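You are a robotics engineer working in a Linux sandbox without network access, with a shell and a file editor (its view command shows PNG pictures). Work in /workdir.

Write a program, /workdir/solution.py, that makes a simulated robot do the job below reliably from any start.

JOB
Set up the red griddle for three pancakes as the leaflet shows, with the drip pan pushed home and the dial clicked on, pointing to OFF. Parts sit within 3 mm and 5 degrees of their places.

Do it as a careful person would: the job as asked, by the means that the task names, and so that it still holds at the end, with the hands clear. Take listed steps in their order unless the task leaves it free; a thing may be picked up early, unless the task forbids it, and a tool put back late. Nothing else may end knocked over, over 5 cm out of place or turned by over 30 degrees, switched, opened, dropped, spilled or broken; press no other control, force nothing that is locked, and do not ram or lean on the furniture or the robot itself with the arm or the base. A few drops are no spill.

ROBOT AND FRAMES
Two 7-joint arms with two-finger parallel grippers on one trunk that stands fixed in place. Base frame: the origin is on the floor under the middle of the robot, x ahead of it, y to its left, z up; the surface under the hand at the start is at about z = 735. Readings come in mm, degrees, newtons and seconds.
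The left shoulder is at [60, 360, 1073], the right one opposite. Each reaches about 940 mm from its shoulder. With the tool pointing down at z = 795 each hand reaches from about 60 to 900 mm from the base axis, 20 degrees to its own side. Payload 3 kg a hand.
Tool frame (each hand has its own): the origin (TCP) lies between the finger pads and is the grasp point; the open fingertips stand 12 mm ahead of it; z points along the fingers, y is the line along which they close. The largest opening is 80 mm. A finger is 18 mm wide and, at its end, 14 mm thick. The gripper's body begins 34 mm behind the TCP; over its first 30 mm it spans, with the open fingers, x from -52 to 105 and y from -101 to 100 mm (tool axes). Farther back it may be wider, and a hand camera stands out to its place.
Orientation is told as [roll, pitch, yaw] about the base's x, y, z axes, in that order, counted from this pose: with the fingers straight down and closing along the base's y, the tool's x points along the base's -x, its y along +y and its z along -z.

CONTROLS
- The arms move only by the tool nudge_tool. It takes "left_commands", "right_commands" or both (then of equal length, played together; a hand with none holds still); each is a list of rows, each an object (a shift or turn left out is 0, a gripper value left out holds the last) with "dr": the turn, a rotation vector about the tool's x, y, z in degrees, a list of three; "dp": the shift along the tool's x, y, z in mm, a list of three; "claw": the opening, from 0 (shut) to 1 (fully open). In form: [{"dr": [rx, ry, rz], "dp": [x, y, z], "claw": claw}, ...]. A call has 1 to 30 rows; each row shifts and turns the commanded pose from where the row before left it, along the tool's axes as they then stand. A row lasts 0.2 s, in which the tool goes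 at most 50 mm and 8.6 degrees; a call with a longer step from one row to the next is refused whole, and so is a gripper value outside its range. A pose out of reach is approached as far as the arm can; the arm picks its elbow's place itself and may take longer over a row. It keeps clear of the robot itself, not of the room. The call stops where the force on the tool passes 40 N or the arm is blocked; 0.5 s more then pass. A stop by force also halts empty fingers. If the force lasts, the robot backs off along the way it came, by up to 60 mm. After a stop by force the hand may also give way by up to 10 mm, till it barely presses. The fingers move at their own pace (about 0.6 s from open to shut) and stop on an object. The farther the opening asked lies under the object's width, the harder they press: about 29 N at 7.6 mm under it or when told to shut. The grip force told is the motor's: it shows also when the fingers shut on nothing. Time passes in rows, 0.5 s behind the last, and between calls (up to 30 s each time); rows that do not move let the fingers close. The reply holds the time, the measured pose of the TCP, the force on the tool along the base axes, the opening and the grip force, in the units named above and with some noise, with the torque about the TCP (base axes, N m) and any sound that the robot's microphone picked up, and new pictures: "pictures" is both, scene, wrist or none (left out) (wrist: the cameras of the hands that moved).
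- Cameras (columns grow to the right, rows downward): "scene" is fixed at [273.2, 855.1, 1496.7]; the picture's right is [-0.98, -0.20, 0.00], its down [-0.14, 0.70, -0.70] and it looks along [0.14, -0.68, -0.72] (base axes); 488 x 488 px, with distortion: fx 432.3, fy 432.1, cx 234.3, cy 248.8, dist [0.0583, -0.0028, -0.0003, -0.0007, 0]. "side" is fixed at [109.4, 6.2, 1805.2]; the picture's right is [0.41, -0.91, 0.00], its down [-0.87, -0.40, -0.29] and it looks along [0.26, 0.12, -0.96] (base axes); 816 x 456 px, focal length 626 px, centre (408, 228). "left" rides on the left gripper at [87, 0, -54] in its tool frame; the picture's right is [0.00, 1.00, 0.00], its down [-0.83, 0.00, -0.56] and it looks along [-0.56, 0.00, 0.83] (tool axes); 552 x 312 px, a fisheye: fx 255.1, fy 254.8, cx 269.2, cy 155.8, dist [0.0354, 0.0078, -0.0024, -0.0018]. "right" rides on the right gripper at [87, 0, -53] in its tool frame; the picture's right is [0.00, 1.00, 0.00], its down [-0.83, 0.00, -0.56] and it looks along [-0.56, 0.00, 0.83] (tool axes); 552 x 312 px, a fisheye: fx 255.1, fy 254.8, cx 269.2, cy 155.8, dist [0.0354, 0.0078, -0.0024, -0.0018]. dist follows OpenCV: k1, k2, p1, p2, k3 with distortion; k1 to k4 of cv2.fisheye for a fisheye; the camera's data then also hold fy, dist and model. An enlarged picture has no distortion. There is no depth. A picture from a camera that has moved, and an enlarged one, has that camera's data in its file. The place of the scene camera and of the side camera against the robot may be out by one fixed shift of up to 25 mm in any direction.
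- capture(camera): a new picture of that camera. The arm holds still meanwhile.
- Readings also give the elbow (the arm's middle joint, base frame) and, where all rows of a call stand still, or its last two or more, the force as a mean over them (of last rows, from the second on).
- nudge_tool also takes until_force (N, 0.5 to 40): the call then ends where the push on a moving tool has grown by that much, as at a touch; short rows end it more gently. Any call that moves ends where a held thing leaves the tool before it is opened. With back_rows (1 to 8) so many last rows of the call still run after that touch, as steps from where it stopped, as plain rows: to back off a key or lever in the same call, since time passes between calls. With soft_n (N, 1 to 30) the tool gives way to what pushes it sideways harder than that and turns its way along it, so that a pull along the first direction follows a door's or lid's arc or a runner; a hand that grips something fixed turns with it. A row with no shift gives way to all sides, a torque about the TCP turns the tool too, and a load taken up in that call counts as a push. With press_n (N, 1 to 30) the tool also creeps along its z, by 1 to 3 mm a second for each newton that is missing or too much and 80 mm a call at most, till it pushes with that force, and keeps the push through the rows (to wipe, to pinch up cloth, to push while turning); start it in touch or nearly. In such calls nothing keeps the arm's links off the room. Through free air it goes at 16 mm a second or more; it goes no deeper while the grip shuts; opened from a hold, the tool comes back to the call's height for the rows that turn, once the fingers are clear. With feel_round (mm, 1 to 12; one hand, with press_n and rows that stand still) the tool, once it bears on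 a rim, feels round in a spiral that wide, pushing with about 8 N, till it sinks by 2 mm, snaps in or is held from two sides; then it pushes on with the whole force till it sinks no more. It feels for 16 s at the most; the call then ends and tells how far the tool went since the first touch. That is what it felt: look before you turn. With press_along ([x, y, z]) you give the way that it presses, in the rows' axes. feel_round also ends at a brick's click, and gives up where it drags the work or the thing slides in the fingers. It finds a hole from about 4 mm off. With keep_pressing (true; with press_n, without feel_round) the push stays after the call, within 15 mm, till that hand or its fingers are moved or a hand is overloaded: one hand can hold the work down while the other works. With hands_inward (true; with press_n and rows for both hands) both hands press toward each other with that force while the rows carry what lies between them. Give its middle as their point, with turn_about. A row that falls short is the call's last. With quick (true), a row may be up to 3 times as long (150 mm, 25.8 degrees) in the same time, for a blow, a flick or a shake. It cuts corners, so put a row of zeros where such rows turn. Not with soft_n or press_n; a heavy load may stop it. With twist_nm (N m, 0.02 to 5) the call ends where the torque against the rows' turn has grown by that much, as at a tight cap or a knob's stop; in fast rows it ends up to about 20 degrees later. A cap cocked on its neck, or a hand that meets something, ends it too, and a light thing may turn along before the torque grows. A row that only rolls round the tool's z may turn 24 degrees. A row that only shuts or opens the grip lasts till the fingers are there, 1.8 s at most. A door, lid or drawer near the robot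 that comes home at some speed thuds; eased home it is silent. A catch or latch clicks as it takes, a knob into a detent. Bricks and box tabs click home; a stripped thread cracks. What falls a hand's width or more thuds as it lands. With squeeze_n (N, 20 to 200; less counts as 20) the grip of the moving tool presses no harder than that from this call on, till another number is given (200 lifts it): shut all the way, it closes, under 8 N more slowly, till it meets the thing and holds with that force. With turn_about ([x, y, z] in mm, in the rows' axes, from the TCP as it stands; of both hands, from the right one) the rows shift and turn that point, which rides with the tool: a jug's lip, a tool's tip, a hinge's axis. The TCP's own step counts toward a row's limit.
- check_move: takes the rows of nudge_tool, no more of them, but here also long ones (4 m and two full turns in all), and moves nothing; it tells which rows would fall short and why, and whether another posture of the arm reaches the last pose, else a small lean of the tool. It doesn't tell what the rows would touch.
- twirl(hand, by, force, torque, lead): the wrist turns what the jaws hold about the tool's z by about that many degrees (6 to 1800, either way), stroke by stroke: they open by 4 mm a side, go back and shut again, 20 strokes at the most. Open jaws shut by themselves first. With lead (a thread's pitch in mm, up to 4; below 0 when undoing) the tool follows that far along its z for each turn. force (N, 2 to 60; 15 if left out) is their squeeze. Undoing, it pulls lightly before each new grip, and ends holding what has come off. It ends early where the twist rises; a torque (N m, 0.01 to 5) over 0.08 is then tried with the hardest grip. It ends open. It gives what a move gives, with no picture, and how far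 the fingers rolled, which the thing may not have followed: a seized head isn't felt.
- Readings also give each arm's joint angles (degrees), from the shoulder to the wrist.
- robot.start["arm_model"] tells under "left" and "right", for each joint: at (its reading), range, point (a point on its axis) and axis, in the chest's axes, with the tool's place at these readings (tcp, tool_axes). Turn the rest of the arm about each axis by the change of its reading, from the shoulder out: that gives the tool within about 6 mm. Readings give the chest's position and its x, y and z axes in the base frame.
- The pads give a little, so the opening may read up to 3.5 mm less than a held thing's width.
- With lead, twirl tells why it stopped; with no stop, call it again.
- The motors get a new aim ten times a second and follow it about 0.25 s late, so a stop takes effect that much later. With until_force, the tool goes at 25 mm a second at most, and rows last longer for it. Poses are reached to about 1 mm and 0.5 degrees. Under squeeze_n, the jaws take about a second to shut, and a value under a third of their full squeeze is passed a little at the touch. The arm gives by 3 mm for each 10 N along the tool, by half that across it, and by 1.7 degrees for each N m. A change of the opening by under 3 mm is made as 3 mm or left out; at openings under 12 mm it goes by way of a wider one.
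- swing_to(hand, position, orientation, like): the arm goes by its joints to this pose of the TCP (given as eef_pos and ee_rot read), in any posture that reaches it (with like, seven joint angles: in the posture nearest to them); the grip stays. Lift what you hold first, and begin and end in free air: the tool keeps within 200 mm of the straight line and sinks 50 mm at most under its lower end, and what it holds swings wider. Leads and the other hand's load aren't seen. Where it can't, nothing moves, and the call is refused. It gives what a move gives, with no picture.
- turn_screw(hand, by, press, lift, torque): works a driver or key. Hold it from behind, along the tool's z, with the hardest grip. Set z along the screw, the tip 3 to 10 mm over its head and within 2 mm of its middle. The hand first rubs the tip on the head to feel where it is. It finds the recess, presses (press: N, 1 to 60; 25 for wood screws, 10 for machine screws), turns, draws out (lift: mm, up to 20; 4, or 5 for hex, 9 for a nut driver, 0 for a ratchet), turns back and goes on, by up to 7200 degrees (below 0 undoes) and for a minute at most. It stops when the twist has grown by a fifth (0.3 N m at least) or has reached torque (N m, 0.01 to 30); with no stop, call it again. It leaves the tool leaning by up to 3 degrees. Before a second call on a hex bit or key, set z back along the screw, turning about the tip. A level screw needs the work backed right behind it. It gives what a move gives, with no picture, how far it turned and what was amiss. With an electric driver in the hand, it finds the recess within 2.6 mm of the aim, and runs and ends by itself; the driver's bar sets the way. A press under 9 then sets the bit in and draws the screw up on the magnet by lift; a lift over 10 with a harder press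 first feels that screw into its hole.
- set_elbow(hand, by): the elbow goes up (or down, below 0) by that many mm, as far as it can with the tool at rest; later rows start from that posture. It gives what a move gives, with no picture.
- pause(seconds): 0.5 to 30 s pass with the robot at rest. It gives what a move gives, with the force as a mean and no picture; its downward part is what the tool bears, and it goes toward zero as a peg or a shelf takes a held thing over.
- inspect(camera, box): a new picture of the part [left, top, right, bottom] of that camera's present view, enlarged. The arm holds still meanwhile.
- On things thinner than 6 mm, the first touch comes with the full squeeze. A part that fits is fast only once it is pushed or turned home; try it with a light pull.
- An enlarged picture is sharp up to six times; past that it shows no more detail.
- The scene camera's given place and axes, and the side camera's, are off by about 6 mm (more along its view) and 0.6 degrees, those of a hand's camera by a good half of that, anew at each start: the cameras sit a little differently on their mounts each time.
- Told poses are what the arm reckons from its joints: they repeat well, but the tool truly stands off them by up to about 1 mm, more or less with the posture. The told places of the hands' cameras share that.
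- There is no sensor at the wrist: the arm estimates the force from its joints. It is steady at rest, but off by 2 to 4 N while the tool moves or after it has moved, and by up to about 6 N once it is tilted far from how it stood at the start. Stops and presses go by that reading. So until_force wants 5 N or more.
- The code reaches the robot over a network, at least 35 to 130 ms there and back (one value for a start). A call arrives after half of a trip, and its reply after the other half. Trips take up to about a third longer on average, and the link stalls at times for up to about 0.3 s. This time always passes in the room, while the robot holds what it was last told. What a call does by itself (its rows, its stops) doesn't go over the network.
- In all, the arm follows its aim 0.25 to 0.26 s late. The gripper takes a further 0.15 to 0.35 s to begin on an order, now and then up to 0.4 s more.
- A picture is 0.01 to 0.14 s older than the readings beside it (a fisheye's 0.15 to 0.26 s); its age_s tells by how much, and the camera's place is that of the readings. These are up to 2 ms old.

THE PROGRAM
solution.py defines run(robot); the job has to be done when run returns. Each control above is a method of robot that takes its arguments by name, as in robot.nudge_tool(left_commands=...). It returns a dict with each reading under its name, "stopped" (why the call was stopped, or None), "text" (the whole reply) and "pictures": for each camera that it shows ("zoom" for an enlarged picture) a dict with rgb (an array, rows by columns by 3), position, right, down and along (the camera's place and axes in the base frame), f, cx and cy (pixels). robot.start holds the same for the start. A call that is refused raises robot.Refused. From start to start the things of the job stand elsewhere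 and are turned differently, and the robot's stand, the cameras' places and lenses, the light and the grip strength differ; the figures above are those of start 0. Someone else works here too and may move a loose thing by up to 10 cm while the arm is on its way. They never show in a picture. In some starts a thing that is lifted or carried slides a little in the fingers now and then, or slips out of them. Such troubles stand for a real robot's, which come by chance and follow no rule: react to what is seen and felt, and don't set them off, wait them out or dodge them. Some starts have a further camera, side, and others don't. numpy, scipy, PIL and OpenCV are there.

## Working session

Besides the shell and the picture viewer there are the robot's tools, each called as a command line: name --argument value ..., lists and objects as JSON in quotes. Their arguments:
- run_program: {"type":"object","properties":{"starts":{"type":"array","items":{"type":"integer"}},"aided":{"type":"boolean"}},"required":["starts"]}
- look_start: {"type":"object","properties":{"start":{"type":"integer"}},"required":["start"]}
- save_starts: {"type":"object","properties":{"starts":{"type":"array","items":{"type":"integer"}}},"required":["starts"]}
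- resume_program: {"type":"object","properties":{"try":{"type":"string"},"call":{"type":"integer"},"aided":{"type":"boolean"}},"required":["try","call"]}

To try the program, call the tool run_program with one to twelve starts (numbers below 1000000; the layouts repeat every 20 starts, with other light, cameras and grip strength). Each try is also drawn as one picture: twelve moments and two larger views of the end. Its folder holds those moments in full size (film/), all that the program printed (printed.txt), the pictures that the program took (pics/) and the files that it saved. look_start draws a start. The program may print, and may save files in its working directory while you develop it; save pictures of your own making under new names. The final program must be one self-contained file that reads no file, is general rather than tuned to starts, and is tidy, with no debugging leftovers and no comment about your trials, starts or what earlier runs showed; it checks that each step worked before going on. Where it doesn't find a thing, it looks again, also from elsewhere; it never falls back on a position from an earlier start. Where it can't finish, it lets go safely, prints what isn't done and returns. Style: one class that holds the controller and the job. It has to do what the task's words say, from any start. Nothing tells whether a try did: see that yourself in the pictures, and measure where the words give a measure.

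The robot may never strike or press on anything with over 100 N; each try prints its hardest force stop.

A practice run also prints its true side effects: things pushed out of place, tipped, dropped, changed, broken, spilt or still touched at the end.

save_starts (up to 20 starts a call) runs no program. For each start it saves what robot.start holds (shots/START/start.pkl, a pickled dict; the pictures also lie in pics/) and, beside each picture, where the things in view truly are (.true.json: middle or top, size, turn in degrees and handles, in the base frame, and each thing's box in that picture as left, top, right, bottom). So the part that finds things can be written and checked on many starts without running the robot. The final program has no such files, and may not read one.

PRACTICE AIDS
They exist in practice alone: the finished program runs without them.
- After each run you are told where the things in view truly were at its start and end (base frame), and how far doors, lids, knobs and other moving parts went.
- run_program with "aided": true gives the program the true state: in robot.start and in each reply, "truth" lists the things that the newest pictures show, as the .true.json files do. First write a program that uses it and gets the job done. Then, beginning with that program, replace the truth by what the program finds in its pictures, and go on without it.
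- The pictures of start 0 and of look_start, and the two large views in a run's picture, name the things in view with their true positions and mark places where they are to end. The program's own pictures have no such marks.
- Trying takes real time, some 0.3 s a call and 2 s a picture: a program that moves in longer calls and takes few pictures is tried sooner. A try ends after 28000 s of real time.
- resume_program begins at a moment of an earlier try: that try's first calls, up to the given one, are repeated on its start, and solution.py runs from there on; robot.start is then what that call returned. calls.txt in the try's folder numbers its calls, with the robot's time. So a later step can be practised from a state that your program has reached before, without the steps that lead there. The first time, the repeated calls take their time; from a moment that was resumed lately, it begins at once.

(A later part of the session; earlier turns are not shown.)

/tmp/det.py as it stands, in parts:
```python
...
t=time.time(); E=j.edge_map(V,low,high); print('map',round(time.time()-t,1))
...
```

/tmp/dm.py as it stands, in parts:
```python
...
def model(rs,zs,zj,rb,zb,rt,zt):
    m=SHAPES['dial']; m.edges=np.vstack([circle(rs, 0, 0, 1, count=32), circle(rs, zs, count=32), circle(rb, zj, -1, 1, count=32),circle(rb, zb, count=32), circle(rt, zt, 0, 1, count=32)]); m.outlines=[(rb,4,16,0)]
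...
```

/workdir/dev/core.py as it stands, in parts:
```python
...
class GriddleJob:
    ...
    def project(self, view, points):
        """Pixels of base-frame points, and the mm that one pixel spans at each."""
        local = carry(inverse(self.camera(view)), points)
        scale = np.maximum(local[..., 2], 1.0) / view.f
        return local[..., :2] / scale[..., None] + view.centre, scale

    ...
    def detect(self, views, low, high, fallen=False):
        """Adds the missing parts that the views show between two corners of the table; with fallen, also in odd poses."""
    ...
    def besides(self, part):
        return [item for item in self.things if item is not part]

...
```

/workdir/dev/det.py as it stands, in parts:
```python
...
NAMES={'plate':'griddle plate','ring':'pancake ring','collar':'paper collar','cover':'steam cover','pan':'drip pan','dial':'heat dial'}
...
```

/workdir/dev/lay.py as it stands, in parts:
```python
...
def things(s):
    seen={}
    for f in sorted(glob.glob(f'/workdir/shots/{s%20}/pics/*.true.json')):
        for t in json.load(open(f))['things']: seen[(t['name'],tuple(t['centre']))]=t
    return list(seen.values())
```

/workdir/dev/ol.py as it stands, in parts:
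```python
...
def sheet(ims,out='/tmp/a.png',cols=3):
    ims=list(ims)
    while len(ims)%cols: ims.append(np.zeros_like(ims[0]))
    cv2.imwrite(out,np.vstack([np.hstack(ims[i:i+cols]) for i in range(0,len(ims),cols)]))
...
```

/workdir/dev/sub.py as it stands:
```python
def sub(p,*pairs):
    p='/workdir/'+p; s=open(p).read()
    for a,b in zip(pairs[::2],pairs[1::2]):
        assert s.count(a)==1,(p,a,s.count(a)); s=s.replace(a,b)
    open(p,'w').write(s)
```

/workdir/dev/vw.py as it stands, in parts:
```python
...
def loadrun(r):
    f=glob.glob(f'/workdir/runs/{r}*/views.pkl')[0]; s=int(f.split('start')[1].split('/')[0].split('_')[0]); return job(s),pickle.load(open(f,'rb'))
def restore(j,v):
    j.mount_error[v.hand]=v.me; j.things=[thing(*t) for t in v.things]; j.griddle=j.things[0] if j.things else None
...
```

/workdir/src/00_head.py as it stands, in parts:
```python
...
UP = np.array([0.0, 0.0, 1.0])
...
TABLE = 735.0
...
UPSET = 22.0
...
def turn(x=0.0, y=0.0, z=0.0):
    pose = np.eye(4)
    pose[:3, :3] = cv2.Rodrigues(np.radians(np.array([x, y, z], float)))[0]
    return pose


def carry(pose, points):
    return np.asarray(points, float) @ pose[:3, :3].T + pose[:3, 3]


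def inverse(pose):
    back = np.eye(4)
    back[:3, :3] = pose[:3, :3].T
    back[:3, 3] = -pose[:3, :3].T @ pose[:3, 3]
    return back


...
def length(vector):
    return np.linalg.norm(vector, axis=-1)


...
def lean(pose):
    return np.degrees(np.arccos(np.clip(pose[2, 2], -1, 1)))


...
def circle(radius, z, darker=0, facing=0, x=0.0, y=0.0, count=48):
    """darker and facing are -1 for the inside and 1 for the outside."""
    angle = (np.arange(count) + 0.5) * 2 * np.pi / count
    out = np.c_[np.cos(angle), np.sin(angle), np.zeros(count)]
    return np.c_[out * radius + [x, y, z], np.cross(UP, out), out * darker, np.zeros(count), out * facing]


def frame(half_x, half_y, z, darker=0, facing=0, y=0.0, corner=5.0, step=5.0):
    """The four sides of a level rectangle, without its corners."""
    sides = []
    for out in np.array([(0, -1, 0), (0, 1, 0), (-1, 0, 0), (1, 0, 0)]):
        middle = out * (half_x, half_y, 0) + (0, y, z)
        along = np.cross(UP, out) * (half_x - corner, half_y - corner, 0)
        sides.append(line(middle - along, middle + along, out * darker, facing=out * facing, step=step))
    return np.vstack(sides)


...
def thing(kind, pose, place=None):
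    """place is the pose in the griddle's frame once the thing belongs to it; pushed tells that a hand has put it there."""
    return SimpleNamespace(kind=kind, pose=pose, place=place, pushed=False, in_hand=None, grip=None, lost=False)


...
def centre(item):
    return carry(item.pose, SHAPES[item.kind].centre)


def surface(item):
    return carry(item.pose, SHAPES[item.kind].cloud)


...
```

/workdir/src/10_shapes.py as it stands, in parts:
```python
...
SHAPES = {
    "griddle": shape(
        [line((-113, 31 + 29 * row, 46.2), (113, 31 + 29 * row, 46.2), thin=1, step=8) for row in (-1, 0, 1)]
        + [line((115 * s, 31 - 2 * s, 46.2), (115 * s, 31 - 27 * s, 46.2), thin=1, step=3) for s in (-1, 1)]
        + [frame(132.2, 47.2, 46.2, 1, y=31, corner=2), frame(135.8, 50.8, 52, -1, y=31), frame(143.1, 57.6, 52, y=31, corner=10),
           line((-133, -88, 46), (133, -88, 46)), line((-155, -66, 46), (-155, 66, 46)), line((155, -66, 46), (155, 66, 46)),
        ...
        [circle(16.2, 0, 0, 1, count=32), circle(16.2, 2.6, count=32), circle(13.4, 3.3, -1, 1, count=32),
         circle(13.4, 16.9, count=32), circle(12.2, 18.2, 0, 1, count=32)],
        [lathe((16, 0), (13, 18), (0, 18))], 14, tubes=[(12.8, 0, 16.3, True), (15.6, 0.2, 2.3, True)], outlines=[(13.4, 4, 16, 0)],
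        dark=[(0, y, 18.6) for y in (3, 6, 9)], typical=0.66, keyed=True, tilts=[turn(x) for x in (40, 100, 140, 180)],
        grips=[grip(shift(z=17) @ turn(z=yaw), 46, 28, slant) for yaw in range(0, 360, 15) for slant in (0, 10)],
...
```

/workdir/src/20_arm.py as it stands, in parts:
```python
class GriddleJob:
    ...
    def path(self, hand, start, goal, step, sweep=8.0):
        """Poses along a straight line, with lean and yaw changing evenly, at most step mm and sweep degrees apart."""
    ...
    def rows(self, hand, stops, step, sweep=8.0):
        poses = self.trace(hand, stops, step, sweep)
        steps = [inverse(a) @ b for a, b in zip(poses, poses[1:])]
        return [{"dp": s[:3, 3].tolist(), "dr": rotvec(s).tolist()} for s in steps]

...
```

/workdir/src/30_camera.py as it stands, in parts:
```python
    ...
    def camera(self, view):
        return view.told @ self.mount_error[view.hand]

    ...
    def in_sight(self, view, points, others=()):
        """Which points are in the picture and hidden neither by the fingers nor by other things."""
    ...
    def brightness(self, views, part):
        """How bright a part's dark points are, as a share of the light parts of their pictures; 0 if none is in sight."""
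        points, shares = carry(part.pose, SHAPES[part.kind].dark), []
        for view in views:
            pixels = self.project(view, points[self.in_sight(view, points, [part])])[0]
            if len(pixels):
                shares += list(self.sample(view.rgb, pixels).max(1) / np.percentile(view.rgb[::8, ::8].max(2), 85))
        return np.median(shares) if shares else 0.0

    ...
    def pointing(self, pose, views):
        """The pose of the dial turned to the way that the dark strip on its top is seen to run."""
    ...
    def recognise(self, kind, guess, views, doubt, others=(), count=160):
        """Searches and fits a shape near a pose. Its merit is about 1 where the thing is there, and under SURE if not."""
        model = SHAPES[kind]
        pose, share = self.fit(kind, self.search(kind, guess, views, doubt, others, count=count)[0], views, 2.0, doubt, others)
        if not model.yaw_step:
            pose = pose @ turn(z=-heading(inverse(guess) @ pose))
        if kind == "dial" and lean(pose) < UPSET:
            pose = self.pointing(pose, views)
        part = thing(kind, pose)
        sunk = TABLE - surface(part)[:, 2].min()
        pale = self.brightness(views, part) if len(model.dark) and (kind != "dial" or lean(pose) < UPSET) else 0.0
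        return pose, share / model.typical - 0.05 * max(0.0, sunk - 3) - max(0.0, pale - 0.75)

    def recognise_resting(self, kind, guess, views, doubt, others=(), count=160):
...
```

```bash
cd /workdir && cat dev/t_log.py dev/t_res.py dev/t_tumble.py dev/t_x.py dev/vw.py dev/ol.py dev/sub.py dev/build.py src_tail.py; cat dev/bias.py
```

```text
import pickle,time,traceback,functools
np.set_printoptions(precision=1,suppress=True,linewidth=220)
CAP=[620]; LOG=open('log.txt','w'); VIEWS=[]
def log(*a): print(*a,file=LOG,flush=True)
def desc(p): return f"({p[0,3]:.1f},{p[1,3]:.1f},{p[2,3]:.1f}) y{heading(p):.1f} t{rotvec(p@turn(z=-heading(p)))[:2]}"
def instrument(j):
    st={'calls':0,'rec':[],'step':None}; j.st=st
    def wrapm(name,after=None,before=None):
        f=getattr(j,name)
        def g(*a,**k):
            b=before(*a,**k) if before else None
            r=f(*a,**k)
            if after: after(r,b,*a,**k)
            return r
        setattr(j,name,g)
    def rel(p): return desc(inverse(j.griddle.pose)@p) if j.griddle else desc(p)
    def arm(h): r=j.reading; return f"w{j.width(h)} F{np.array(r[h+'_contact_force'])} J{np.round(r[h+'_joint angles']).astype(int).tolist()}"
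    def merits(): m=' '.join(f'{x:.2f}' for x in st['rec']); st['rec']=[]; return '['+m+']'
    def on_call(r,b,c,**k):
        st['calls']+=1
        if st['calls']==CAP[0]: raise RuntimeError('call cap')
        h=[l for l in r['text'].splitlines() if l.startswith('heard')]
        if 'left the tool' in str(r.get('stopped')):
            for hh in HANDS:
                if j.held[hh]: log('   SLIP',j.held[hh].kind,'part at',rel(j.tool(hh)@j.held[hh].in_hand))
        s=str(r.get('stopped'))
        if 'changed by as much' in s: s='TOUCH'
        if 'soft_n' in k: log('     soft',np.array(r['right_contact_force']),np.array(r['left_contact_force']),[np.array(j.offset(SimpleNamespace(kind='pan',pose=j.tool(hh)@j.held[hh].in_hand),SLOT)) for hh in HANDS if j.held[hh]])
        if r.get('stopped') or h: log(f"   ! call {st['calls']} t{r.get('t')} {c} {s[:130]} {h or ''}")
    wrapm('call',on_call)
    cm=j.robot.check_move
    def check_move(**k):
        st['calls']+=1
        try: r=cm(**k)
        except Exception as e: log('   ! check refused',str(e)[:200]); raise
        if 'every row' not in r['text']: log('   ! check',len(list(k.values())[0]),'rows:',r['text'][:190])
        return r
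    class R:
        def __getattr__(self,k,robot=j.robot): return check_move if k=='check_move' else getattr(robot,k)
    j.robot=R()
    def on_pic(v,b,*a,**k):
        v.n=len(VIEWS); VIEWS.append(SimpleNamespace(**dict(vars(v),cache={},things=[(t.kind,t.pose.copy(),t.place) for t in j.things],held=j.held[v.hand] and j.held[v.hand].kind,me=j.mount_error[v.hand].copy(),call=st['calls'],truth=j.reading.get('truth'))))
    wrapm('picture',on_pic)
    wrapm('recognise',lambda r,b,*a,**k: st['rec'].append(r[1]))
    wrapm('solve_mount',lambda r,b,h,*a: log('mount',h,r is not None and desc(r),j.mount_error[h][:3,3],rotvec(j.mount_error[h])))
    def on_detect(r,b,V,*a,**k):
        st['rec']=[]; log(f'  detect v{V[0].n}-{V[-1].n} {time.process_time()-b[1]:.0f}s:',[(t.kind,rel(t.pose)) for t in j.things[b[0]:]],'missing',{k:j.missing(k) for k in KIT if j.missing(k)})
    wrapm('detect',on_detect,lambda *a,**k: (len(j.things),time.process_time()))
    def on_adv(k,p):
        st['cpu']=time.process_time()
        if st['step'] is not p: st['step']=p; log(f"== {k} {p[0,3]:.0f} call {st['calls']} t{j.reading['t']}")
    wrapm('advance',before=on_adv)
    def gi(p):
        m=SHAPES[p.part.kind]; a=[g is p.grip for g in m.grips]
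        return a.index(True) if any(a) else 'T%d'%[g is p.grip for g in m.turning].index(True)
    wrapm('can_do',lambda r,b,p: r or log('  cannot do'),lambda p: log(f"  plan call {st['calls']} {time.process_time()-st.get('cpu',0):.0f}s {p.hand} cost {p.cost:.1f} at {rel(p.part.pose)} grip {gi(p)} yaw {j.wrist_yaw(p.hand,p.part.pose@p.spin@p.grip.pose):.0f} lean {lean(p.part.pose@p.spin@p.grip.pose@DOWN):.0f} spot {p.spot is not None and rel(p.spot)}"))
    wrapm('approach',lambda r,b,p: r or log('  approach -> False'))
    wrapm('seize',lambda r,b,h,*a: log('  seize ->',r,arm(h)))
    wrapm('confirm',lambda r,b,p,v,*a: log('   confirm',f'v{v[0].n}',r,merits(),'d',desc(inverse(b)@p.pose),f'z{p.pose[2,3]-TABLE:.1f} lean {lean(p.pose):.1f}',p.kind if len(v)>1 else ''),lambda p,*a: p.pose.copy())
    wrapm('measure_held',lambda r,b,h,v: log('   held',f'v{v.n}',r,merits(),'d',desc(inverse(b)@j.held[h].in_hand)),lambda h,v: j.held[h].in_hand.copy())
    wrapm('measure_griddle',lambda r,b,v: log('   base',f'v{v[0].n}',r,merits(),'d',desc(inverse(b)@j.griddle.pose),f'z{j.griddle.pose[2,3]-TABLE:.1f}'),lambda *a: j.griddle.pose.copy())
    wrapm('play',lambda r,b,*a: log('   play',merits(),r[:2,3]))
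    def off(p,pl): return f'off {np.array(j.offset(p,pl))}'
    for n in ('push_in','slide_in'): wrapm(n,lambda r,b,h,pl: log('  push ->',r,off(j.held[h],pl),arm(h),f"yaw {j.wrist_yaw(h,j.tool(h)):.0f} strain {j.strain(h,j.tool(h)):.2f}"))
    wrapm('deliver',lambda r,b,p: p.place is not None and log('  check ->',j.is_home(p.part,p.place),off(p.part,p.place)))
    wrapm('line_up',lambda r,b,h,p: r is None and log('  line_up -> None',arm(h)))
    wrapm('travel',lambda r,b,h,g,*a: r or log('   ! travel',h,'miss',np.round(j.miss(h,g),1),arm(h),f'strain {j.strain(h,g):.2f}'))
    wrapm('brace',lambda r,b,h: log('  brace',r,h,rel(j.tool(h)@shift(z=12)@DOWN),arm(h)))
    wrapm('swing',lambda r,b,h,p: log('  >> swing',h,r,b,'->',arm(h)),lambda h,p: arm(h))
    wrapm('review',lambda r,b: log('  review left',[k for k,_ in j.steps_left()][:3]))
    for n in ('look_for','put_aside','review'): wrapm(n,before=lambda *a,n=n: log('  >>',n,'call',st['calls']))
    wrapm('search_table',before=lambda: any(map(j.missing,KIT)) and log('  >> search_table call',st['calls']))
    w=j.work
    def work():
        try: w()
        except Exception: log(traceback.format_exc()); raise
    j.work=work
def finish(j):
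    log('end',j.reading['t'],desc(j.griddle.pose),f'cpu {time.process_time():.0f}'); pickle.dump(VIEWS,open('views.pkl','wb'))
def run(robot):
    j=GriddleJob(robot); instrument(j)
    try: j.run()
    except Exception: log(traceback.format_exc()); print('CRASH')
    finish(j)
import glob
def rebuild(robot,run,view):
    V=pickle.load(open(glob.glob(f'/workdir/runs/{run}*/views.pkl')[0],'rb')); s=int(run.split('start')[1])
    s0=pickle.load(open(f'/workdir/shots/{s%20}/start.pkl','rb'))
    j=GriddleJob(SimpleNamespace(start=s0)); now=dict(robot.start)
    class R:
        start=s0
        def __getattr__(self,k): return getattr(robot,k)
    j.robot=R(); j.reading.update(now)
    for v in V[:view+1]: j.mount_error[v.hand]=v.me
    j.things=[thing(*t) for t in V[view].things]; j.griddle=j.things[0]
    for t in j.things[1:]:
        if t.place is not None: t.place=min((p for k,p in STEPS if k==t.kind),key=lambda p:length((p-t.place)[:3,3])); t.pushed=True
    instrument(j); return j
def at_call(robot):
    """Rebuilds the job from the first logged view after the resumed call; /workdir/dev/resume.txt lists run names by start."""
    for line in open('/workdir/dev/resume.txt').read().split('\n'):
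        if line.strip():
            run,view=line.split(); return rebuild(robot,run,int(view))
def truth(j,name): return [(t['centre'],t['yaw'],t['tilt']) for t in j.reading.get('truth') or [] if name in t['name']]
def run(robot):
    try: experiment(robot)
    except Exception: log(traceback.format_exc()); print('CRASH')
    pickle.dump(VIEWS,open('views.pkl','wb'))
def tumble(j,part,spot,angle,hand='right',height=4,gi=0,yaw=0):
    """Drops a part tilted about the closing line."""
    m=SHAPES[part.kind]; part.place=None; part.pushed=False
    pick=j.holds(part,part.pose)[HANDS.index(hand)]
    if gi is None: gi=int(pick.min(1).argmin())
    plan=plan_of(0,part,hand,m.grips[gi],m.spins[pick[gi].argmin()]); j.use(hand)
    for _ in range(3):
        if j.approach(plan): break
        plan.spin=np.eye(4)
    if not j.seize(hand,part,plan.grip): return
    tool=j.griddle.pose@shift(*spot)@turn(z=90+yaw)@turn(y=angle)@DOWN
    low=min(carry(tool@part.in_hand,m.cloud)[:,2].min(),lowest(tool,gripper(plan.grip.opening)).min())
    tool=shift(z=TABLE+BOARD*(abs(spot[0])>190)+height-low)@tool
    j.travel(hand,shift(z=150)@shift(*tool[:3,3])@turn(z=heading(tool@DOWN))@DOWN); j.move(hand,shift(z=150)@tool,tool,step=20,rest=2)
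    log('tumble',part.kind,'at',desc(inverse(j.griddle.pose)@part.pose),j.miss(hand,tool))
    j.held[hand]=None; j.set_opening(hand,80); j.call('pause',seconds=1)
    j.move(hand,j.tool(hand)@shift(z=-50),shift(z=120)@j.tool(hand)@shift(z=-50),step=20)
    j.look_for(hand,part)
    log('   truth',[(t['name'],np.round(carry(inverse(j.griddle.pose),t['centre'])),t['tilt']) for t in j.reading['truth'] if t['tilt']>5])
def pick(j,kind,x=None): return [t for t in j.things if t.kind==kind and (x is None or (t.place is not None and abs(t.place[0,3]-x)<1))][0]
def finish_step(j,kind,place,n=6):
    for _ in range(n):
        if any(t.place is place for t in j.things): return
        j.advance(kind,place)
    log('FAILED',kind)
def experiment(robot):
    j=at_call(robot); j.survey=lambda:None; CAP[0]=330
    tumble(j,pick(j,'dial'),(330,-130),-75,yaw=-90,gi=None,height=10)
    tumble(j,pick(j,'pan'),(300,-10),-75,yaw=-90,gi=0,height=25)
    log('TUMBLED')
    j.run()
import sys; sys.path.insert(0,'/workdir/dev')
from ol import *
def loadrun(r):
    f=glob.glob(f'/workdir/runs/{r}*/views.pkl')[0]; s=int(f.split('start')[1].split('/')[0].split('_')[0]); return job(s),pickle.load(open(f,'rb'))
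def restore(j,v):
    j.mount_error[v.hand]=v.me; j.things=[thing(*t) for t in v.things]; j.griddle=j.things[0] if j.things else None
def overlay(j,v,size=None,kinds=None):
    restore(j,v); im=(255*(v.rgb[...,::-1]/255.)**0.7).astype(np.uint8).copy()
    for n,t in enumerate(j.things):
        if kinds and t.kind not in kinds: continue
        rows=j.edges(v,t.kind,t.pose,j.besides(t))
        if len(rows):
            for u in j.project(v,carry(t.pose,rows[:,:3]))[0]: cv2.circle(im,tuple(np.round(u*16).astype(int).tolist()),14,{'griddle':(255,255,0),'plate':(0,255,0),'ring':(255,0,255),'collar':(0,255,255)}.get(t.kind,(0,0,255)),-1,cv2.LINE_AA,4)
    im=im[::-1,::-1].copy()
    return cv2.resize(im,(size,size),interpolation=cv2.INTER_AREA) if size else im
if __name__=='__main__':
    j,V=loadrun(sys.argv[1]); I=list(map(int,sys.argv[2:])); n=len(I)
    sheet([overlay(j,V[i],None if n<=4 else 400) for i in I],cols=min(n,2) if n<=4 else 3)
import os; os.environ['OMP_NUM_THREADS']='1'; os.environ['OPENBLAS_NUM_THREADS']='1'
import sys,pickle,glob,time; sys.path.insert(0,'/workdir/dev')
import importlib,core
from core import *
np.set_printoptions(precision=2,suppress=True,linewidth=200)
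def job(s=0):
    return GriddleJob(SimpleNamespace(start=pickle.load(open(f'/workdir/shots/{s%20}/start.pkl','rb'))))
def desc(p): return f"({p[0,3]:.1f},{p[1,3]:.1f},{p[2,3]:.1f}) yaw {heading(p):.1f} lean {lean(p):.1f}"
def draw(j,view,items,others=(),size=None,gamma=0.8):
    im=(255*(view.rgb[...,::-1]/255.)**gamma).astype(np.uint8).copy()
    for n,(kind,pose) in enumerate(items):
        rows=j.edges(view,kind,pose,others)
        for u in j.project(view,carry(pose,rows[:,:3]))[0]: cv2.circle(im,tuple(np.round(u*16).astype(int).tolist()),14,[(0,255,0),(255,0,255),(0,255,255),(255,255,0)][n%4],-1,cv2.LINE_AA,4)
    im=im[::-1,::-1].copy()
    return cv2.resize(im,(size,size),interpolation=cv2.INTER_AREA) if size else im
def sheet(ims,out='/tmp/a.png',cols=3):
    ims=list(ims)
    while len(ims)%cols: ims.append(np.zeros_like(ims[0]))
    cv2.imwrite(out,np.vstack([np.hstack(ims[i:i+cols]) for i in range(0,len(ims),cols)]))
def calib(j,d,verbose=True):
    g=j.spot_griddle(d['first'])
    if verbose: print('spot',desc(g))
    for h in HANDS:
        p=j.solve_mount(h,d['cal_'+h],g); q=j.fit('griddle',p,d['cal_'+h],1,LEVEL)[1]; g=p
        if verbose: print(h,desc(p),round(q,2),j.mount_error[h][:3,3],rotvec(j.mount_error[h]))
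    return p
def oldview(name):
    p=pickle.load(open(f'/workdir/runs/003_start0/{name}.pkl','rb')); t=shift(*p['tool'][0]); t[:3,:3]=p['tool'][1]
    return SimpleNamespace(hand=p['hand'],tool=t,width=80.,told=GriddleJob.told_camera(p),f=p['f'],centre=np.array([p['cx'],p['cy']]),rgb=p['rgb'],cache={})
def parfit(j,build,par,fixed,groups,reaches=(2,1.4,1,0.7,0.5),doubt=(5,5,5,5,5,5),cam=0.3,pw=2.0):
    """groups: list of (pose, views[, others]). Fits shape parameters, poses and small per-view camera shifts."""
    keys=[k for k in par if k not in fixed]; views=[(g,v) for g,G in enumerate(groups) for v in G[1]]
    x=np.r_[[par[k] for k in keys],np.zeros(6*len(groups)+3*len(views))]; x0=x.copy(); nk=len(keys)
    def state(x):
        core.SHAPES['tmp']=build(SimpleNamespace(**dict(par,**dict(zip(keys,x)))))
        P=[displaced(G[0],x[nk+6*g:][:6],G[0][:3,3]) for g,G in enumerate(groups)]
        return [shift(*x[nk+6*len(groups)+3*i:][:3])@P[g] for i,(g,v) in enumerate(views)],P
    def allrows(v,p):
        m=core.SHAPES['tmp']; eye=carry(inverse(p),j.camera(v)[:3,3]); rows=[m.edges]
        for radius,low,high,darker in m.outlines:
            for s in(-1,1):
                a=np.arctan2(eye[1],eye[0])+s*np.arccos(min(1,radius/length(eye[:2]))); o=np.array([np.cos(a),np.sin(a),0])
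                r=line(radius*o+low*UP,radius*o+high*UP,darker*o,step=(high-low)/9.5)
                if length(eye[:2])<1.3*radius: r[:,10:]=-eye
                rows.append(r)
        return np.vstack(rows),eye
    for reach in reaches:
        M=[]
        for (g,v),p in zip(views,state(x)[0]):
            rows,eye=allrows(v,p); ok=(((eye-rows[:,:3])*rows[:,10:]).sum(1)>=0)&j.in_sight(v,carry(p,rows[:,:3]),[('tmp',p),*(groups[g][2] if len(groups[g])>2 else ())])
            M.append((ok,*j.match(v,rows[ok],p,reach)))
        def res(x):
            o=[]
            for (g,v),p,(ok,goal,n,st) in zip(views,state(x)[0],M):
                u,sc=j.project(v,carry(p,allrows(v,p)[0][ok,:3])); o.append(((u-goal)*n).sum(1)*sc*np.sqrt(st)/max(0.15,0.3*reach))
            e=x[nk:]
            return np.concatenate(o+[(x-x0)[:nk]/pw,(e[:6*len(groups)].reshape(-1,6)/doubt).ravel()*2,e[6*len(groups):]/cam*2])
        x=least_squares(res,x,loss='cauchy',max_nfev=8).x
    PV,P=state(x)
    print({k:round(float(v),2) for k,v in zip(keys,x)},[desc(p) for p in P])
    return [draw(j,v,[('tmp',p)],gamma=0.7) for (g,v),p in zip(views,PV)],PV
def sub(p,*pairs):
    p='/workdir/'+p; s=open(p).read()
    for a,b in zip(pairs[::2],pairs[1::2]):
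        assert s.count(a)==1,(p,a,s.count(a)); s=s.replace(a,b)
    open(p,'w').write(s)
import glob,sys
s=''.join(open(f).read() for f in sorted(glob.glob('/workdir/src/*.py')))
open('/workdir/dev/core.py','w').write(s)
for t in sys.argv[1:]: s+='\n\n'+open(t).read()
open('/workdir/solution.py','w').write(s)
def run(robot):
    GriddleJob(robot).run()
import sys; sys.path.insert(0,'/workdir/dev')
from vw import *
from det import NAMES
import re
def cases(kinds,runs):
    for r in runs:
        j,V=loadrun(r); L=open(glob.glob(f'/workdir/runs/{r}*/log.txt')[0]).read().splitlines(); kind=None
        for l in L:
            if l.startswith('== '): kind=l.split()[1]
            m=re.match(r'   (confirm|held|base) v(\d+) True',l)
            if m and kind in kinds: yield r,j,V,kind,m[1],int(m[2])
def truth_pose(v,kind,near):
    T=[t for t in v.truth if t['name']==NAMES.get(kind,'red griddle')]
    if not T: return None,None
    T=min(T,key=lambda t:length(np.array(t['centre'])-near))
    return shift(*T['centre'])@turn(z=T['yaw'])@shift(*-(SHAPES[kind].centre if kind!='griddle' else np.array([0,0,29.7]))),T
if __name__=='__main__':
    runs=sys.argv[2].split(',') if len(sys.argv)>2 else ['011_start0','011_start1']+[f'012_start{s}' for s in range(2,10)]
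    kinds=sys.argv[1].split(','); R={}
    for r,j,V,kind,what,i in cases(kinds,runs):
        v=V[i]; restore(j,v); k='griddle' if what=='base' else kind
        part=min((t for t in j.things if t.kind==k),key=lambda t:length(centre(t)[:2]-v.tool[:2,3]))
        P,T=truth_pose(v,k,centre(part))
        if P is None or T['tilt']>2 or length((P-part.pose)[:3,3])>8: continue
        if k=='griddle': p,m=j.recognise(k,P,[v],(2,2,.8,.1,.1,.5),j.besides(part))
        else: p,m=j.recognise(k,P,[v],(1.5,1.5,1.5,2,2,2),j.besides(part))
        at=carry(inverse(P),v.tool[:3,3]) if k=='griddle' else SHAPES[k].centre
        e=(carry(p,at)-carry(P,at)); ax=turn(z=heading(v.tool@DOWN))[:3,:3]
        key=what if what!='confirm' else ('far' if v.tool[2,3]-centre(part)[2]>100 else 'near')
        if len(sys.argv)>3 and key in sys.argv[3]: print(r,i,key,e@ax,rotvec(p@inverse(P))@ax,round(m,2),T['tilt'],T['size'])
        R.setdefault((kind,key),[]).append([*(e@ax),*(rotvec(p@inverse(P))@ax),m])
    for k,a in sorted(R.items()):
        a=np.array(a); print(k,len(a),'mean',np.median(a,0),'sd',a.std(0))
```

```bash
cd /workdir && ls runs; cat runs/019_start7/log.txt | cut -c1-220 | head -120
```

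```text
002_start0
003_start0
004_start0
005_start0
005_start1
005_start2
005_start3
006_start0
007_start0
008_start0
009_start24
009_start25
009_start26
009_start27
009_start28
009_start29
009_start30
009_start33
010_start0
011_start0
011_start1
012_start2
012_start3
012_start4
012_start5
012_start6
012_start7
012_start8
012_start9
013_start8
014_start3
014_start5
014_start7
014_start9
015_start3
016_start7
017_start7
018_start7
019_start7
   confirm v0 True [1.33 1.30 1.35] d (-0.2,-0.7,-0.5) y-0.2 t[0. 0.] z1.0 lean 0.0 
   confirm v1 True [1.36 1.36 1.36] d (0.2,0.0,-0.4) y0.3 t[-0.  0.] z0.5 lean 0.0 
  seize -> True w27.6 F[-0.5  2.3  1.4] J[43, 39, 18, 118, -26, 26, 86]
tumble dial at (345.3,-129.3,107.1) y74.4 t[ -0.1 -72.6] (np.float64(2.8187389412867465), np.float64(2.291015436899387))
  >> look_for call 12
  detect v2-4 5s: [('dial', '(325.5,-129.7,23.2) y-92.2 t[ -2.2 -95.5]')] missing {}
   truth [('heat dial', array([ 318., -129.,   22.]), 99)]
   confirm v5 True [0.38 1.17 1.17 0.36] d (-23.5,-0.9,0.6) y2.9 t[ 0.3 -0.1] z7.2 lean 0.3 
  approach -> False
   confirm v6 True [1.21 1.22 1.22] d (0.2,0.1,-0.5) y-0.0 t[-0.2  0.1] z6.7 lean 0.1 
   confirm v7 True [1.09 1.09 1.09] d (-0.3,0.2,0.9) y-0.2 t[0. 0.] z7.5 lean 0.1 
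  seize -> True w25.6 F[-0.8  2.2 -1.3] J[30, 34, 22, 129, -33, 22, 77]
tumble pan at (289.7,-21.0,243.3) y-57.1 t[-0.4 -6.8] (np.float64(141.10522606006003), np.float64(74.83495378824787))
   ! call 33 t461.2 nudge_tool None ['heard: thud']
  >> look_for call 35
   ! travel right miss [170.7  39.7] w79.6 F[1.6 2.8 1.6] J[-3, 99, 133, 103, -89, 140, -209] strain 0.00
  >> swing right True w79.6 F[1.6 2.8 1.6] J[-3, 99, 133, 103, -89, 140, -209] -> w79.6 F[-2.   0.7 -0.7] J[11, -17, 43, 134, 8, 57, 63]
  detect v8-10 2s: [('pan', '(293.7,-28.2,7.1) y-47.7 t[ 0. -0.]')] missing {}
   truth [('heat dial', array([ 318., -129.,   22.]), 99)]
TUMBLED
== pan -70 call 44 t482.5
  plan call 44 0s right cost 9.1 at (293.7,-28.2,7.1) y-47.7 t[ 0. -0.] grip 1 yaw -53 lean 10 spot False
   confirm v11 True [1.25 1.26 1.26] d (0.3,0.7,-0.2) y0.0 t[ 0. -0.] z6.8 lean 0.1 
   confirm v12 True [1.12 1.19 1.09] d (-0.0,-0.5,1.0) y0.0 t[0.1 0. ] z7.8 lean 0.1 
  seize -> True w25.6 F[-1.7  1.7  0. ] J[58, 32, -10, 128, -12, 23, 113]
   held v13 True [0.88] d (-0.1,-0.9,0.8) y0.7 t[-0.1 -0. ]
   base v14 True [1.09] d (-0.1,0.5,0.4) y0.1 t[0. 0.] z0.3
   ! call 57 t509.6 nudge_tool TOUCH 
  brace True left (-153.9,41.1,47.0) y135.0 t[  0.1 -45.1] w0.0 F[-1.7  3.1 25.8] J[-16, 34, -5, 118, 49, 63, -18]
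     soft [-1.6  1.4 -1.9] [-2.   3.4 27.9] [array([ 1.6, 67. ,  0.8])]
   ! call 60 t518.8 nudge_tool TOUCH 
  push -> False off [ 1.2 67.2  0.8] w25.2 F[-0.2  1.5 -2.2] J[62, 68, 16, 58, -29, 55, 89] yaw -5 strain 0.73
   held v15 True [0.74 1.00] d (-0.1,0.0,-10.1) y0.3 t[1.  0.6]
   base v16 True [1.05] d (-0.3,0.1,-0.4) y0.2 t[0. 0.] z-0.1
  brace True left (-153.8,41.7,47.1) y134.8 t[ -0.1 -45.2] w0.0 F[-1.9  3.3 28. ] J[-16, 34, -5, 118, 49, 63, -18]
     soft [-17.7  -3.4   2. ] [-0.7  3.8 27. ] [array([ 1.8, 15. ,  0.7])]
     soft [-18.7  -2.8   1.4] [-0.5  3.7 26.6] [array([1.5, 5.3, 0.6])]
     soft [-19.6   1.9   0.3] [ 1.1  4.5 26.7] [array([ 1.4, -0.5,  1. ])]
  push -> True off [ 0.6 -0.7  0.6] w25.2 F[-6.5  7.4 -3.4] J[58, 76, 19, 41, -30, 63, 81] yaw -5 strain 1.03
   base v17 True [1.09] d (0.3,-0.2,0.2) y-0.1 t[0. 0.] z0.1
   confirm v18 True [0.71] d (0.7,0.2,1.0) y-0.5 t[1.7 0.1] z9.3 lean 1.2 
  check -> True off [ 0.6 -1.   1.2]
== dial 100 call 76 t548.4
  plan call 76 5s right cost 7.6 at (325.2,-131.3,22.9) y-92.4 t[ -2.6 -95.5] grip T41 yaw 84 lean 46 spot (350.0,-24.1,7.2) y90.0 t[-26.9   0. ]
   confirm v19 True [0.88] d (-3.2,0.3,0.1) y-0.0 t[-0.   0.3] z26.2 lean 95.8 
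   confirm v20 True [0.96] d (0.3,-0.4,-1.5) y0.0 t[-0.1  2.2] z26.1 lean 98.0 
  seize -> True w28.8 F[2.6 0.9 2.1] J[32, 44, 28, 110, -37, 82, 0]
  >> put_aside call 83
   held v21 True [1.07] d (0.0,-0.5,-0.3) y-0.0 t[-0.3  0.4]
  >> look_for call 89
  detect v22-24 6s: [('dial', '(351.1,-21.9,20.0) y-132.7 t[-115.9 -102.5]')] missing {}
  plan call 95 6s right cost 19.7 at (351.1,-21.9,20.0) y-132.7 t[-115.9 -102.5] grip T11 yaw 33 lean 45 spot (350.0,-29.0,15.8) y90.0 t[-86.4   0. ]
   confirm v25 True [0.90] d (-0.3,1.8,-0.2) y-0.0 t[2.9 0. ] z20.5 lean 154.9 
   confirm v26 True [1.09] d (0.8,0.1,1.4) y-0.0 t[-0. -0.] z19.0 lean 154.8 
   ! call 101 t611.6 nudge_tool TOUCH 
  seize -> True w29.6 F[0.7 1.6 0.5] J[66, 55, -36, 96, 29, 87, -14]
  >> put_aside call 102
   held v27 True [1.44] d (-0.3,-0.6,0.4) y-0.0 t[-0.2  1. ]
   ! call 106 t620.3 nudge_tool TOUCH 
  >> look_for call 108
  detect v28-30 5s: [('dial', '(338.1,-31.9,17.2) y148.0 t[  83.8 -137.6]')] missing {}
  plan call 114 5s left cost 21.0 at (338.1,-31.9,17.2) y148.0 t[  83.8 -137.6] grip T22 yaw -60 lean 21 spot (-270.0,-11.0,15.8) y90.0 t[93.3 -0. ]
  >> swing right True w79.6 F[-0.3  1.4 -1.6] J[76, -25, -103, 109, -26, 68, -18] -> w79.6 F[-1.   1.2 -0.5] J[-35, 7, 0, 110, 0, 63, -35]
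   confirm v31 True [0.66 0.75] d (0.4,6.0,-4.9) y-0.0 t[ -4.1 -33.5] z22.3 lean 164.5 
  approach -> False
  plan call 120 4s right cost 21.9 at (335.8,-26.3,22.1) y72.3 t[-131.4   99.1] grip T22 yaw 134 lean 25 spot (350.0,-11.0,15.8) y90.0 t[93.3 -0. ]
   confirm v32 True [0.63 0.65] d (-4.3,2.4,-4.8) y0.0 t[12.1 -9.3] z25.7 lean 165.5 
  approach -> False
  plan call 124 4s left cost 21.5 at (334.0,-32.1,25.6) y-0.8 t[-150.2  -69.4] grip T22 yaw -164 lean 26 spot (-270.0,-11.0,15.8) y90.0 t[93.3 -0. ]
   confirm v33 True [0.81] d (0.5,4.2,-1.9) y0.0 t[ 3.3 -5.9] z27.6 lean 170.4 
   confirm v34 True [0.44 0.64] d (0.5,1.0,0.5) y0.0 t[-2.5 -9.5] z27.1 lean 177.9 
  approach -> False
  plan call 130 5s left cost 25.4 at (338.7,-29.7,26.9) y165.7 t[ 133.  -118.2] grip T21 yaw -44 lean 28 spot (-270.0,-101.2,16.4) y90.0 t[102.6  -0. ]
   confirm v35 False [0.66 0.60] d (0.0,0.0,0.0) y0.0 t[0. 0.] z27.1 lean 177.9 
  >> look_for call 133
  detect v36-38 6s: [('dial', '(335.8,-23.3,22.3) y1.7 t[94.4  3.4]')] missing {}
  approach -> False
  plan call 139 12s left cost 6.9 at (335.8,-23.3,22.3) y1.7 t[94.4  3.4] grip T65 yaw -3 lean 24 spot (-270.0,-16.4,6.3) y90.0 t[23.3 -0. ]
   confirm v39 True [1.08] d (0.6,1.0,-0.9) y-0.0 t[ 0.2 -4.5] z23.2 lean 99.0 
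   confirm v40 True [1.21] d (0.5,-0.1,-0.4) y0.0 t[-0.2 -0.1] z23.7 lean 99.1 
  approach -> False
  plan call 144 11s left cost 7.5 at (335.0,-22.2,23.6) y91.6 t[99.   3.4] grip T28 yaw -3 lean 19 spot (-270.0,-14.0,10.6) y90.0 t[41.9 -0. ]
   confirm v41 True [1.05] d (-0.1,0.3,0.8) y0.0 t[0.9 0.7] z23.5 lean 98.4 
   confirm v42 True [1.15] d (0.2,-0.3,-0.3) y0.0 t[-0.4 -0.6] z23.7 lean 99.0 
  seize -> True w30.4 F[-2.8 -1.2  0.8] J[50, 34, -6, 125, -53, 12, 94]
  >> put_aside call 151
   held v43 True [1.26] d (-0.1,0.4,-0.4) y-0.0 t[-0.3 -0.2]
   ! call 156 t775.6 nudge_tool TOUCH 
  >> look_for call 158
  detect v44-46 6s: [('dial', '(-255.9,-8.3,23.4) y-86.8 t[  30.  -156.5]')] missing {}
  plan call 164 4s left cost 20.1 at (-255.9,-8.3,23.4) y-86.8 t[  30.  -156.5] grip T22 yaw -77 lean 20 spot (-270.0,-11.0,15.8) y90.0 t[93.3 -0. ]
   confirm v47 True [0.78 1.19] d (8.3,2.0,3.1) y-0.0 t[ 11.4 -39.9] z23.6 lean 158.8 
  approach -> False
  plan call 167 3s left cost 22.1 at (-265.0,-9.1,23.5) y-28.3 t[ 12.  158.4] grip T12 yaw -116 lean 41 spot (-270.0,-28.9,15.7) y90.0 t[-100.    0.]
   confirm v48 True [1.23] d (-4.8,3.3,2.7) y-0.0 t[-0.  8.] z23.2 lean 166.0 
   confirm v49 True [1.26] d (4.2,-0.6,2.8) y0.0 t[-0.2 -2.5] z19.6 lean 163.7 
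   ! call 173 t822.6 nudge_tool TOUCH 
  >> look_for call 175
  detect v50-52 5s: [('dial', '(-256.4,-10.3,24.5) y-126.4 t[ -27.9 -161.1]')] missing {}
  seize -> False w79.6 F[-0.2 -1.9 -0.3] J[-28, 3, 0, 122, 18, 73, 39]
  plan call 181 3s left cost 20.5 at (-256.4,-10.3,24.5) y-126.4 t[ -27.9 -161.1] grip T22 yaw -107 lean 24 spot (-270.0,-11.0,15.8) y90.0 t[93.3 -0. ]
   confirm v53 True [0.87] d (0.3,0.5,1.2) y0.0 t[-0.2 -1. ] z23.6 lean 164.5 
   confirm v54 True [0.74 0.74] d (1.9,2.4,-0.3) y-0.0 t[-0.3 -1.2] z24.3 lean 165.7 
  seize -> True w28.0 F[-1.4 -0.2  2.8] J[-40, 33, 13, 123, 15, 44, -148]
  >> put_aside call 188
   held v55 True [0.73 0.71] d (-4.5,-0.4,-1.1) y-0.0 t[-1.5 -1.8]
   ! call 192 t868.3 nudge_tool TOUCH 
  >> look_for call 194
  detect v56-58 4s: [('dial', '(-135.2,-10.9,75.0) y27.3 t[158.7  26.8]')] missing {}
  plan call 200 2s left cost 22.7 at (-135.2,-10.9,75.0) y27.3 t[158.7  26.8] grip T22 yaw -24 lean 26 spot (-270.0,-11.0,15.8) y90.0 t[93.3 -0. ]
   confirm v59 True [0.49 0.73] d (5.2,-1.7,3.5) y0.0 t[ -5.  -23.9] z73.6 lean 170.7 
  approach -> False
  plan call 203 2s left cost 26.3 at (-135.5,-17.2,73.4) y0.6 t[-96.5 140.7] grip T20 yaw -56 lean 29 spot (-270.0,-11.7,18.8) y90.0 t[113.2  -0. ]
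   confirm v60 True [0.83] d (-0.9,1.9,0.6) y0.0 t[0.7 0.4] z73.1 lean 171.0 
   confirm v61 True [0.60 0.69] d (-5.2,0.7,-1.0) y-0.0 t[ 1.4 -1.1] z74.8 lean 169.6 
  >> look_for call 212
  detect v62-64 6s: [] missing {'dial': 1}
  >> search_table call 218
  detect v65-76 15s: [('dial', '(-584.5,10.1,19.9) y-123.9 t[ -89.6 -119.7]')] missing {}
  seize -> False w80.0 F[-0.8 -0.2 -0.3] J[-28, 53, -19, 41, 8, 106, -23]
```

```bash
cd /workdir && cat > /tmp/v.py <<'E'
import sys; sys.path.insert(0,'/workdir/dev')
from vw import *
j,V=loadrun('019_start7')
ims=[]
for i in (22,25,26,32,34,44,47,48,49):
    v=V[i]; restore(j,v); T=[t for t in v.truth if 'dial' in t['name']]
    if not T: print(i,'none'); continue
    T=T[0]; print(i,T['centre'],T['yaw'],T['tilt'],T['size'])
    u,s=j.project(v,np.array(T['centre'],float)); h=int(30/s)
    im=cv2.getRectSubPix(v.rgb[...,::-1].copy(),(2*h,2*h),tuple(map(float,u)))
    ims.append(cv2.resize(im,(300,300),interpolation=cv2.INTER_CUBIC)[::-1,::-1])
sheet(ims,cols=3)
E
python3 /tmp/v.py
```

```text
22 [455.0, -64.0, 752.0] -111.0 0 [32.0, 32.0, 18.0]
25 [455.0, -64.0, 752.0] -111.0 0 [32.0, 32.0, 18.0]
26 [455.0, -64.0, 752.0] -111.0 0 [32.0, 32.0, 18.0]
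32 [444.0, -51.0, 757.0] -92.0 99 [32.0, 32.0, 18.0]
34 [444.0, -51.0, 757.0] -92.0 99 [32.0, 32.0, 18.0]
44 [516.0, 541.0, 752.0] -111.0 0 [32.0, 32.0, 18.0]
47 [516.0, 541.0, 752.0] -111.0 0 [32.0, 32.0, 18.0]
48 [516.0, 541.0, 752.0] -111.0 0 [32.0, 32.0, 18.0]
49 [516.0, 541.0, 752.0] -111.0 0 [32.0, 32.0, 18.0]
```

View /tmp/a.png

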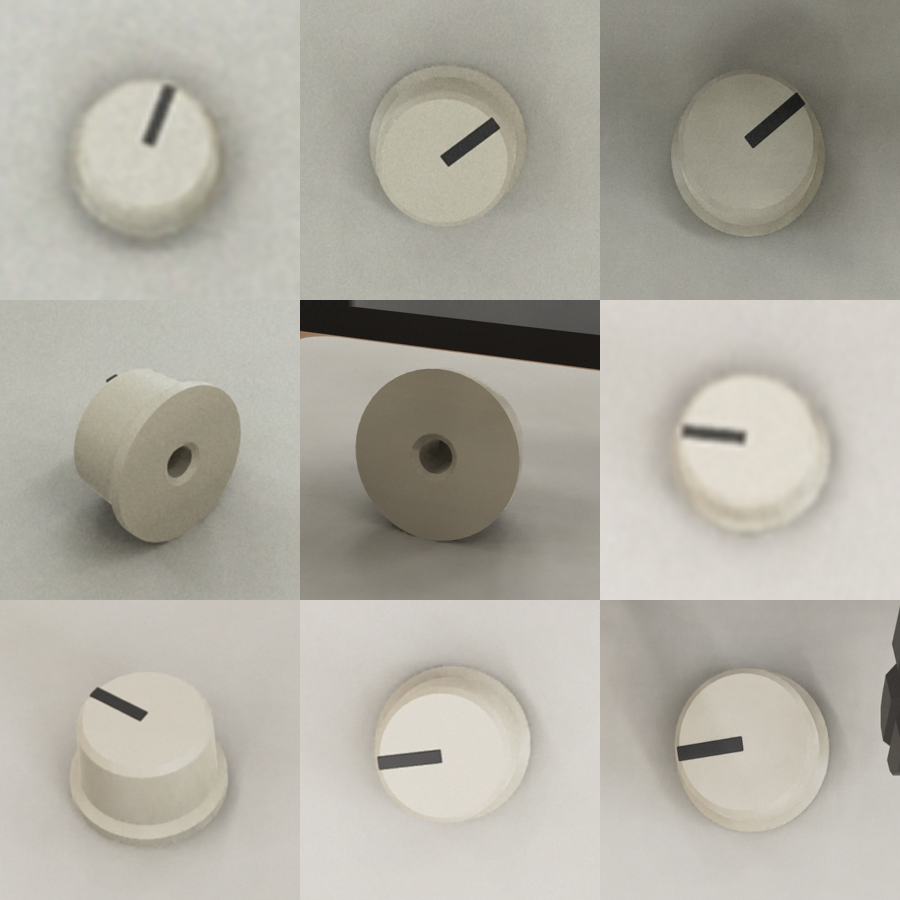

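```bash
cd /workdir/dev && python3 - <<'E'
from sub import sub
sub('src/00_head.py',
'''def frame(half_x''','''def underside(rows):
    return np.c_[rows[:, :10], np.tile(-UP, (len(rows), 1))]


def frame(half_x''')
sub('src/10_shapes.py',
'''circle(12.2, 18.2, 0, 1, count=32)],''','''circle(12.2, 18.2, 0, 1, count=32),
         underside(circle(16.2, 0, count=32)), underside(circle(3.6, 0, -1, count=24))],''',
'''dark=[(0, y, 18.6) for y in (3, 6, 9)], typical=0.66, keyed=True, tilts=[turn(x) for x in (40, 100, 140, 180)],''',
'''dark=[(0, y, 18.6) for y in (3, 6, 9)] + list(circle(2, 0, count=5)[:, :3]), typical=0.66, keyed=True,
        tilts=[turn(x) for x in (40, 100, 140, 180)],''')
sub('src/30_camera.py',
'''        """How bright a part's dark points are, as a share of the light parts of their pictures; 0 if none is in sight."""
        points, shares = carry(part.pose, SHAPES[part.kind].dark), []
        for view in views:
            pixels = self.project(view, points[self.in_sight(view, points, [part])])[0]
            if len(pixels):
''','''        """How bright a part's dark points are, as a share of the light parts of the pictures that show it from its top
        or its bottom; 0 if none is in sight."""
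        points, shares = carry(part.pose, SHAPES[part.kind].dark), []
        for view in views:
            pixels = self.project(view, points[self.in_sight(view, points, [part])])[0]
            eye = carry(inverse(part.pose), self.camera(view)[:3, 3]) - SHAPES[part.kind].centre
            if len(pixels) and abs(eye[2]) > 0.4 * length(eye):
''',
'''        if kind == "dial" and lean(pose) < UPSET:
            pose = self.pointing(pose, views)
        part = thing(kind, pose)
        sunk = TABLE - surface(part)[:, 2].min()
        pale = self.brightness(views, part) if len(model.dark) and (kind != "dial" or lean(pose) < UPSET) else 0.0
        return pose, share / model.typical - 0.05 * max(0.0, sunk - 3) - max(0.0, pale - 0.75)
''','''        part = thing(kind, self.pointing(pose, views) if kind == "dial" else pose)
        sunk = TABLE - surface(part)[:, 2].min()
        pale = self.brightness(views, part) if len(model.dark) else 0.0
        return part.pose if lean(pose) < UPSET else pose, share / model.typical - 0.05 * max(0.0, sunk - 3) - 2 * max(0.0, pale - 0.75)
''')
E
cd /workdir && python3 dev/build.py && cat > dev/fal.py <<'E'
import sys; sys.path.insert(0,'/workdir/dev')
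from vw import *
from det import NAMES
import re
def redo(run,kind,a,b,verbose=True):
    j,V=loadrun(run) if isinstance(run,str) else run
    v=V[b]; restore(j,v); views=V[a:b+1]
    T=[t for w in views for t in w.truth if t['name']==NAMES[kind]]
    me=[t for t in j.things if t.kind==kind and t.place is None]
    cam=j.camera(views[0]); spot=cam[:3,3]+cam[:3,2]*(TABLE+40-cam[2,3])/cam[2,2]
    if me: j.things=j.besides(min(me,key=lambda t:length(centre(t)-spot)))
    T=min(T,key=lambda t:length(np.array(t['centre'])-spot)) if T else None
    S=[]; f=j.sightings
    def g(*x): r=f(*x); S.extend(r); return r
    j.sightings=g; n=len(j.things); reach=130+SHAPES[kind].size/3
    j.detect(views,spot[:2]-reach,spot[:2]+reach,fallen=True); del j.sightings
    print(a,b,'truth',T and (T['centre'],T['tilt']),'->',[(t.kind,centre(t).round(),round(lean(t.pose))) for t in j.things[n:]],
      [(round(m,2),round(lean(p.pose)),T and round(length(centre(p)-T['centre']))) for m,p in sorted(S,key=lambda s:-s[0])[:6]])
if __name__=='__main__':
    R=loadrun('019_start7')
    for a in (2,22,28,36,44,50,56,62): redo(R,'dial',a,a+2)
    redo(R,'pan',8,10)
E
python3 dev/fal.py
```

```text
2 4 truth ([347.0, -24.0, 757.0], 99) -> [('dial', array([347., -23., 756.]), 95)] [(0.73, 95, 2), (0.58, 91, 5), (0.56, 92, 70), (0.56, 92, 63), (0.55, 82, 140), (0.49, 92, 112)]
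22 24 truth ([455.0, -64.0, 752.0], 0) -> [('dial', array([454., -64., 752.]), 0)] [(0.93, 0, 1), (0.92, 14, 3), (0.85, 9, 2), (0.67, 21, 4), (0.62, 151, 4), (0.26, 109, 142)]
28 30 truth ([444.0, -51.0, 757.0], 99) -> [('dial', array([443., -50., 757.]), 97)] [(0.74, 97, 1), (0.61, 82, 3), (0.27, 5, 159), (0.26, 109, 174), (0.24, 114, 156), (np.float64(0.22), 2, 10)]
36 38 truth ([444.0, -51.0, 757.0], 99) -> [('dial', array([444., -50., 757.]), 96)] [(0.8, 96, 1), (0.6, 83, 3), (np.float64(0.48), 28, 5), (0.27, 7, 186), (0.25, 6, 159), (0.23, 114, 152)]
44 46 truth ([516.0, 541.0, 752.0], 0) -> [('dial', array([516., 541., 751.]), 0)] [(0.91, 0, 1), (0.9, 11, 4), (0.86, 12, 1), (0.81, 17, 2), (0.58, 149, 5), (0.47, 0, 135)]
50 52 truth ([516.0, 541.0, 752.0], 0) -> [('dial', array([515., 540., 752.]), 13)] [(0.92, 13, 1), (0.91, 0, 2), (0.86, 12, 2), (0.85, 12, 2), (np.float64(0.52), 148, 4), (0.5, 167, 3)]
56 58 truth ([516.0, 560.0, 757.0], 99) -> [] [(np.float64(0.44), 107, 123), (0.42, 0, 153), (0.41, 108, 181), (0.41, 107, 151), (np.float64(0.37), 10, 115), (0.35, 108, 114)]
62 64 truth ([516.0, 560.0, 757.0], 99) -> [('dial', array([635., 342., 749.]), 114)] [(1.41, 105, 279), (0.64, 114, 248), (0.49, 105, 293), (0.47, 105, 187), (0.44, 110, 280), (0.44, 110, 267)]
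8 10 truth ([450.0, -9.0, 754.0], 0) -> [('pan', array([449.,  -8., 753.]), 0)] [(1.13, 0, 1), (np.float64(0.19), 10, 23), (np.float64(0.11), 2, 159), (np.float64(0.07), 6, 18), (np.float64(-0.06), 10, 129), (np.float64(-0.08), 7, 20)]
```

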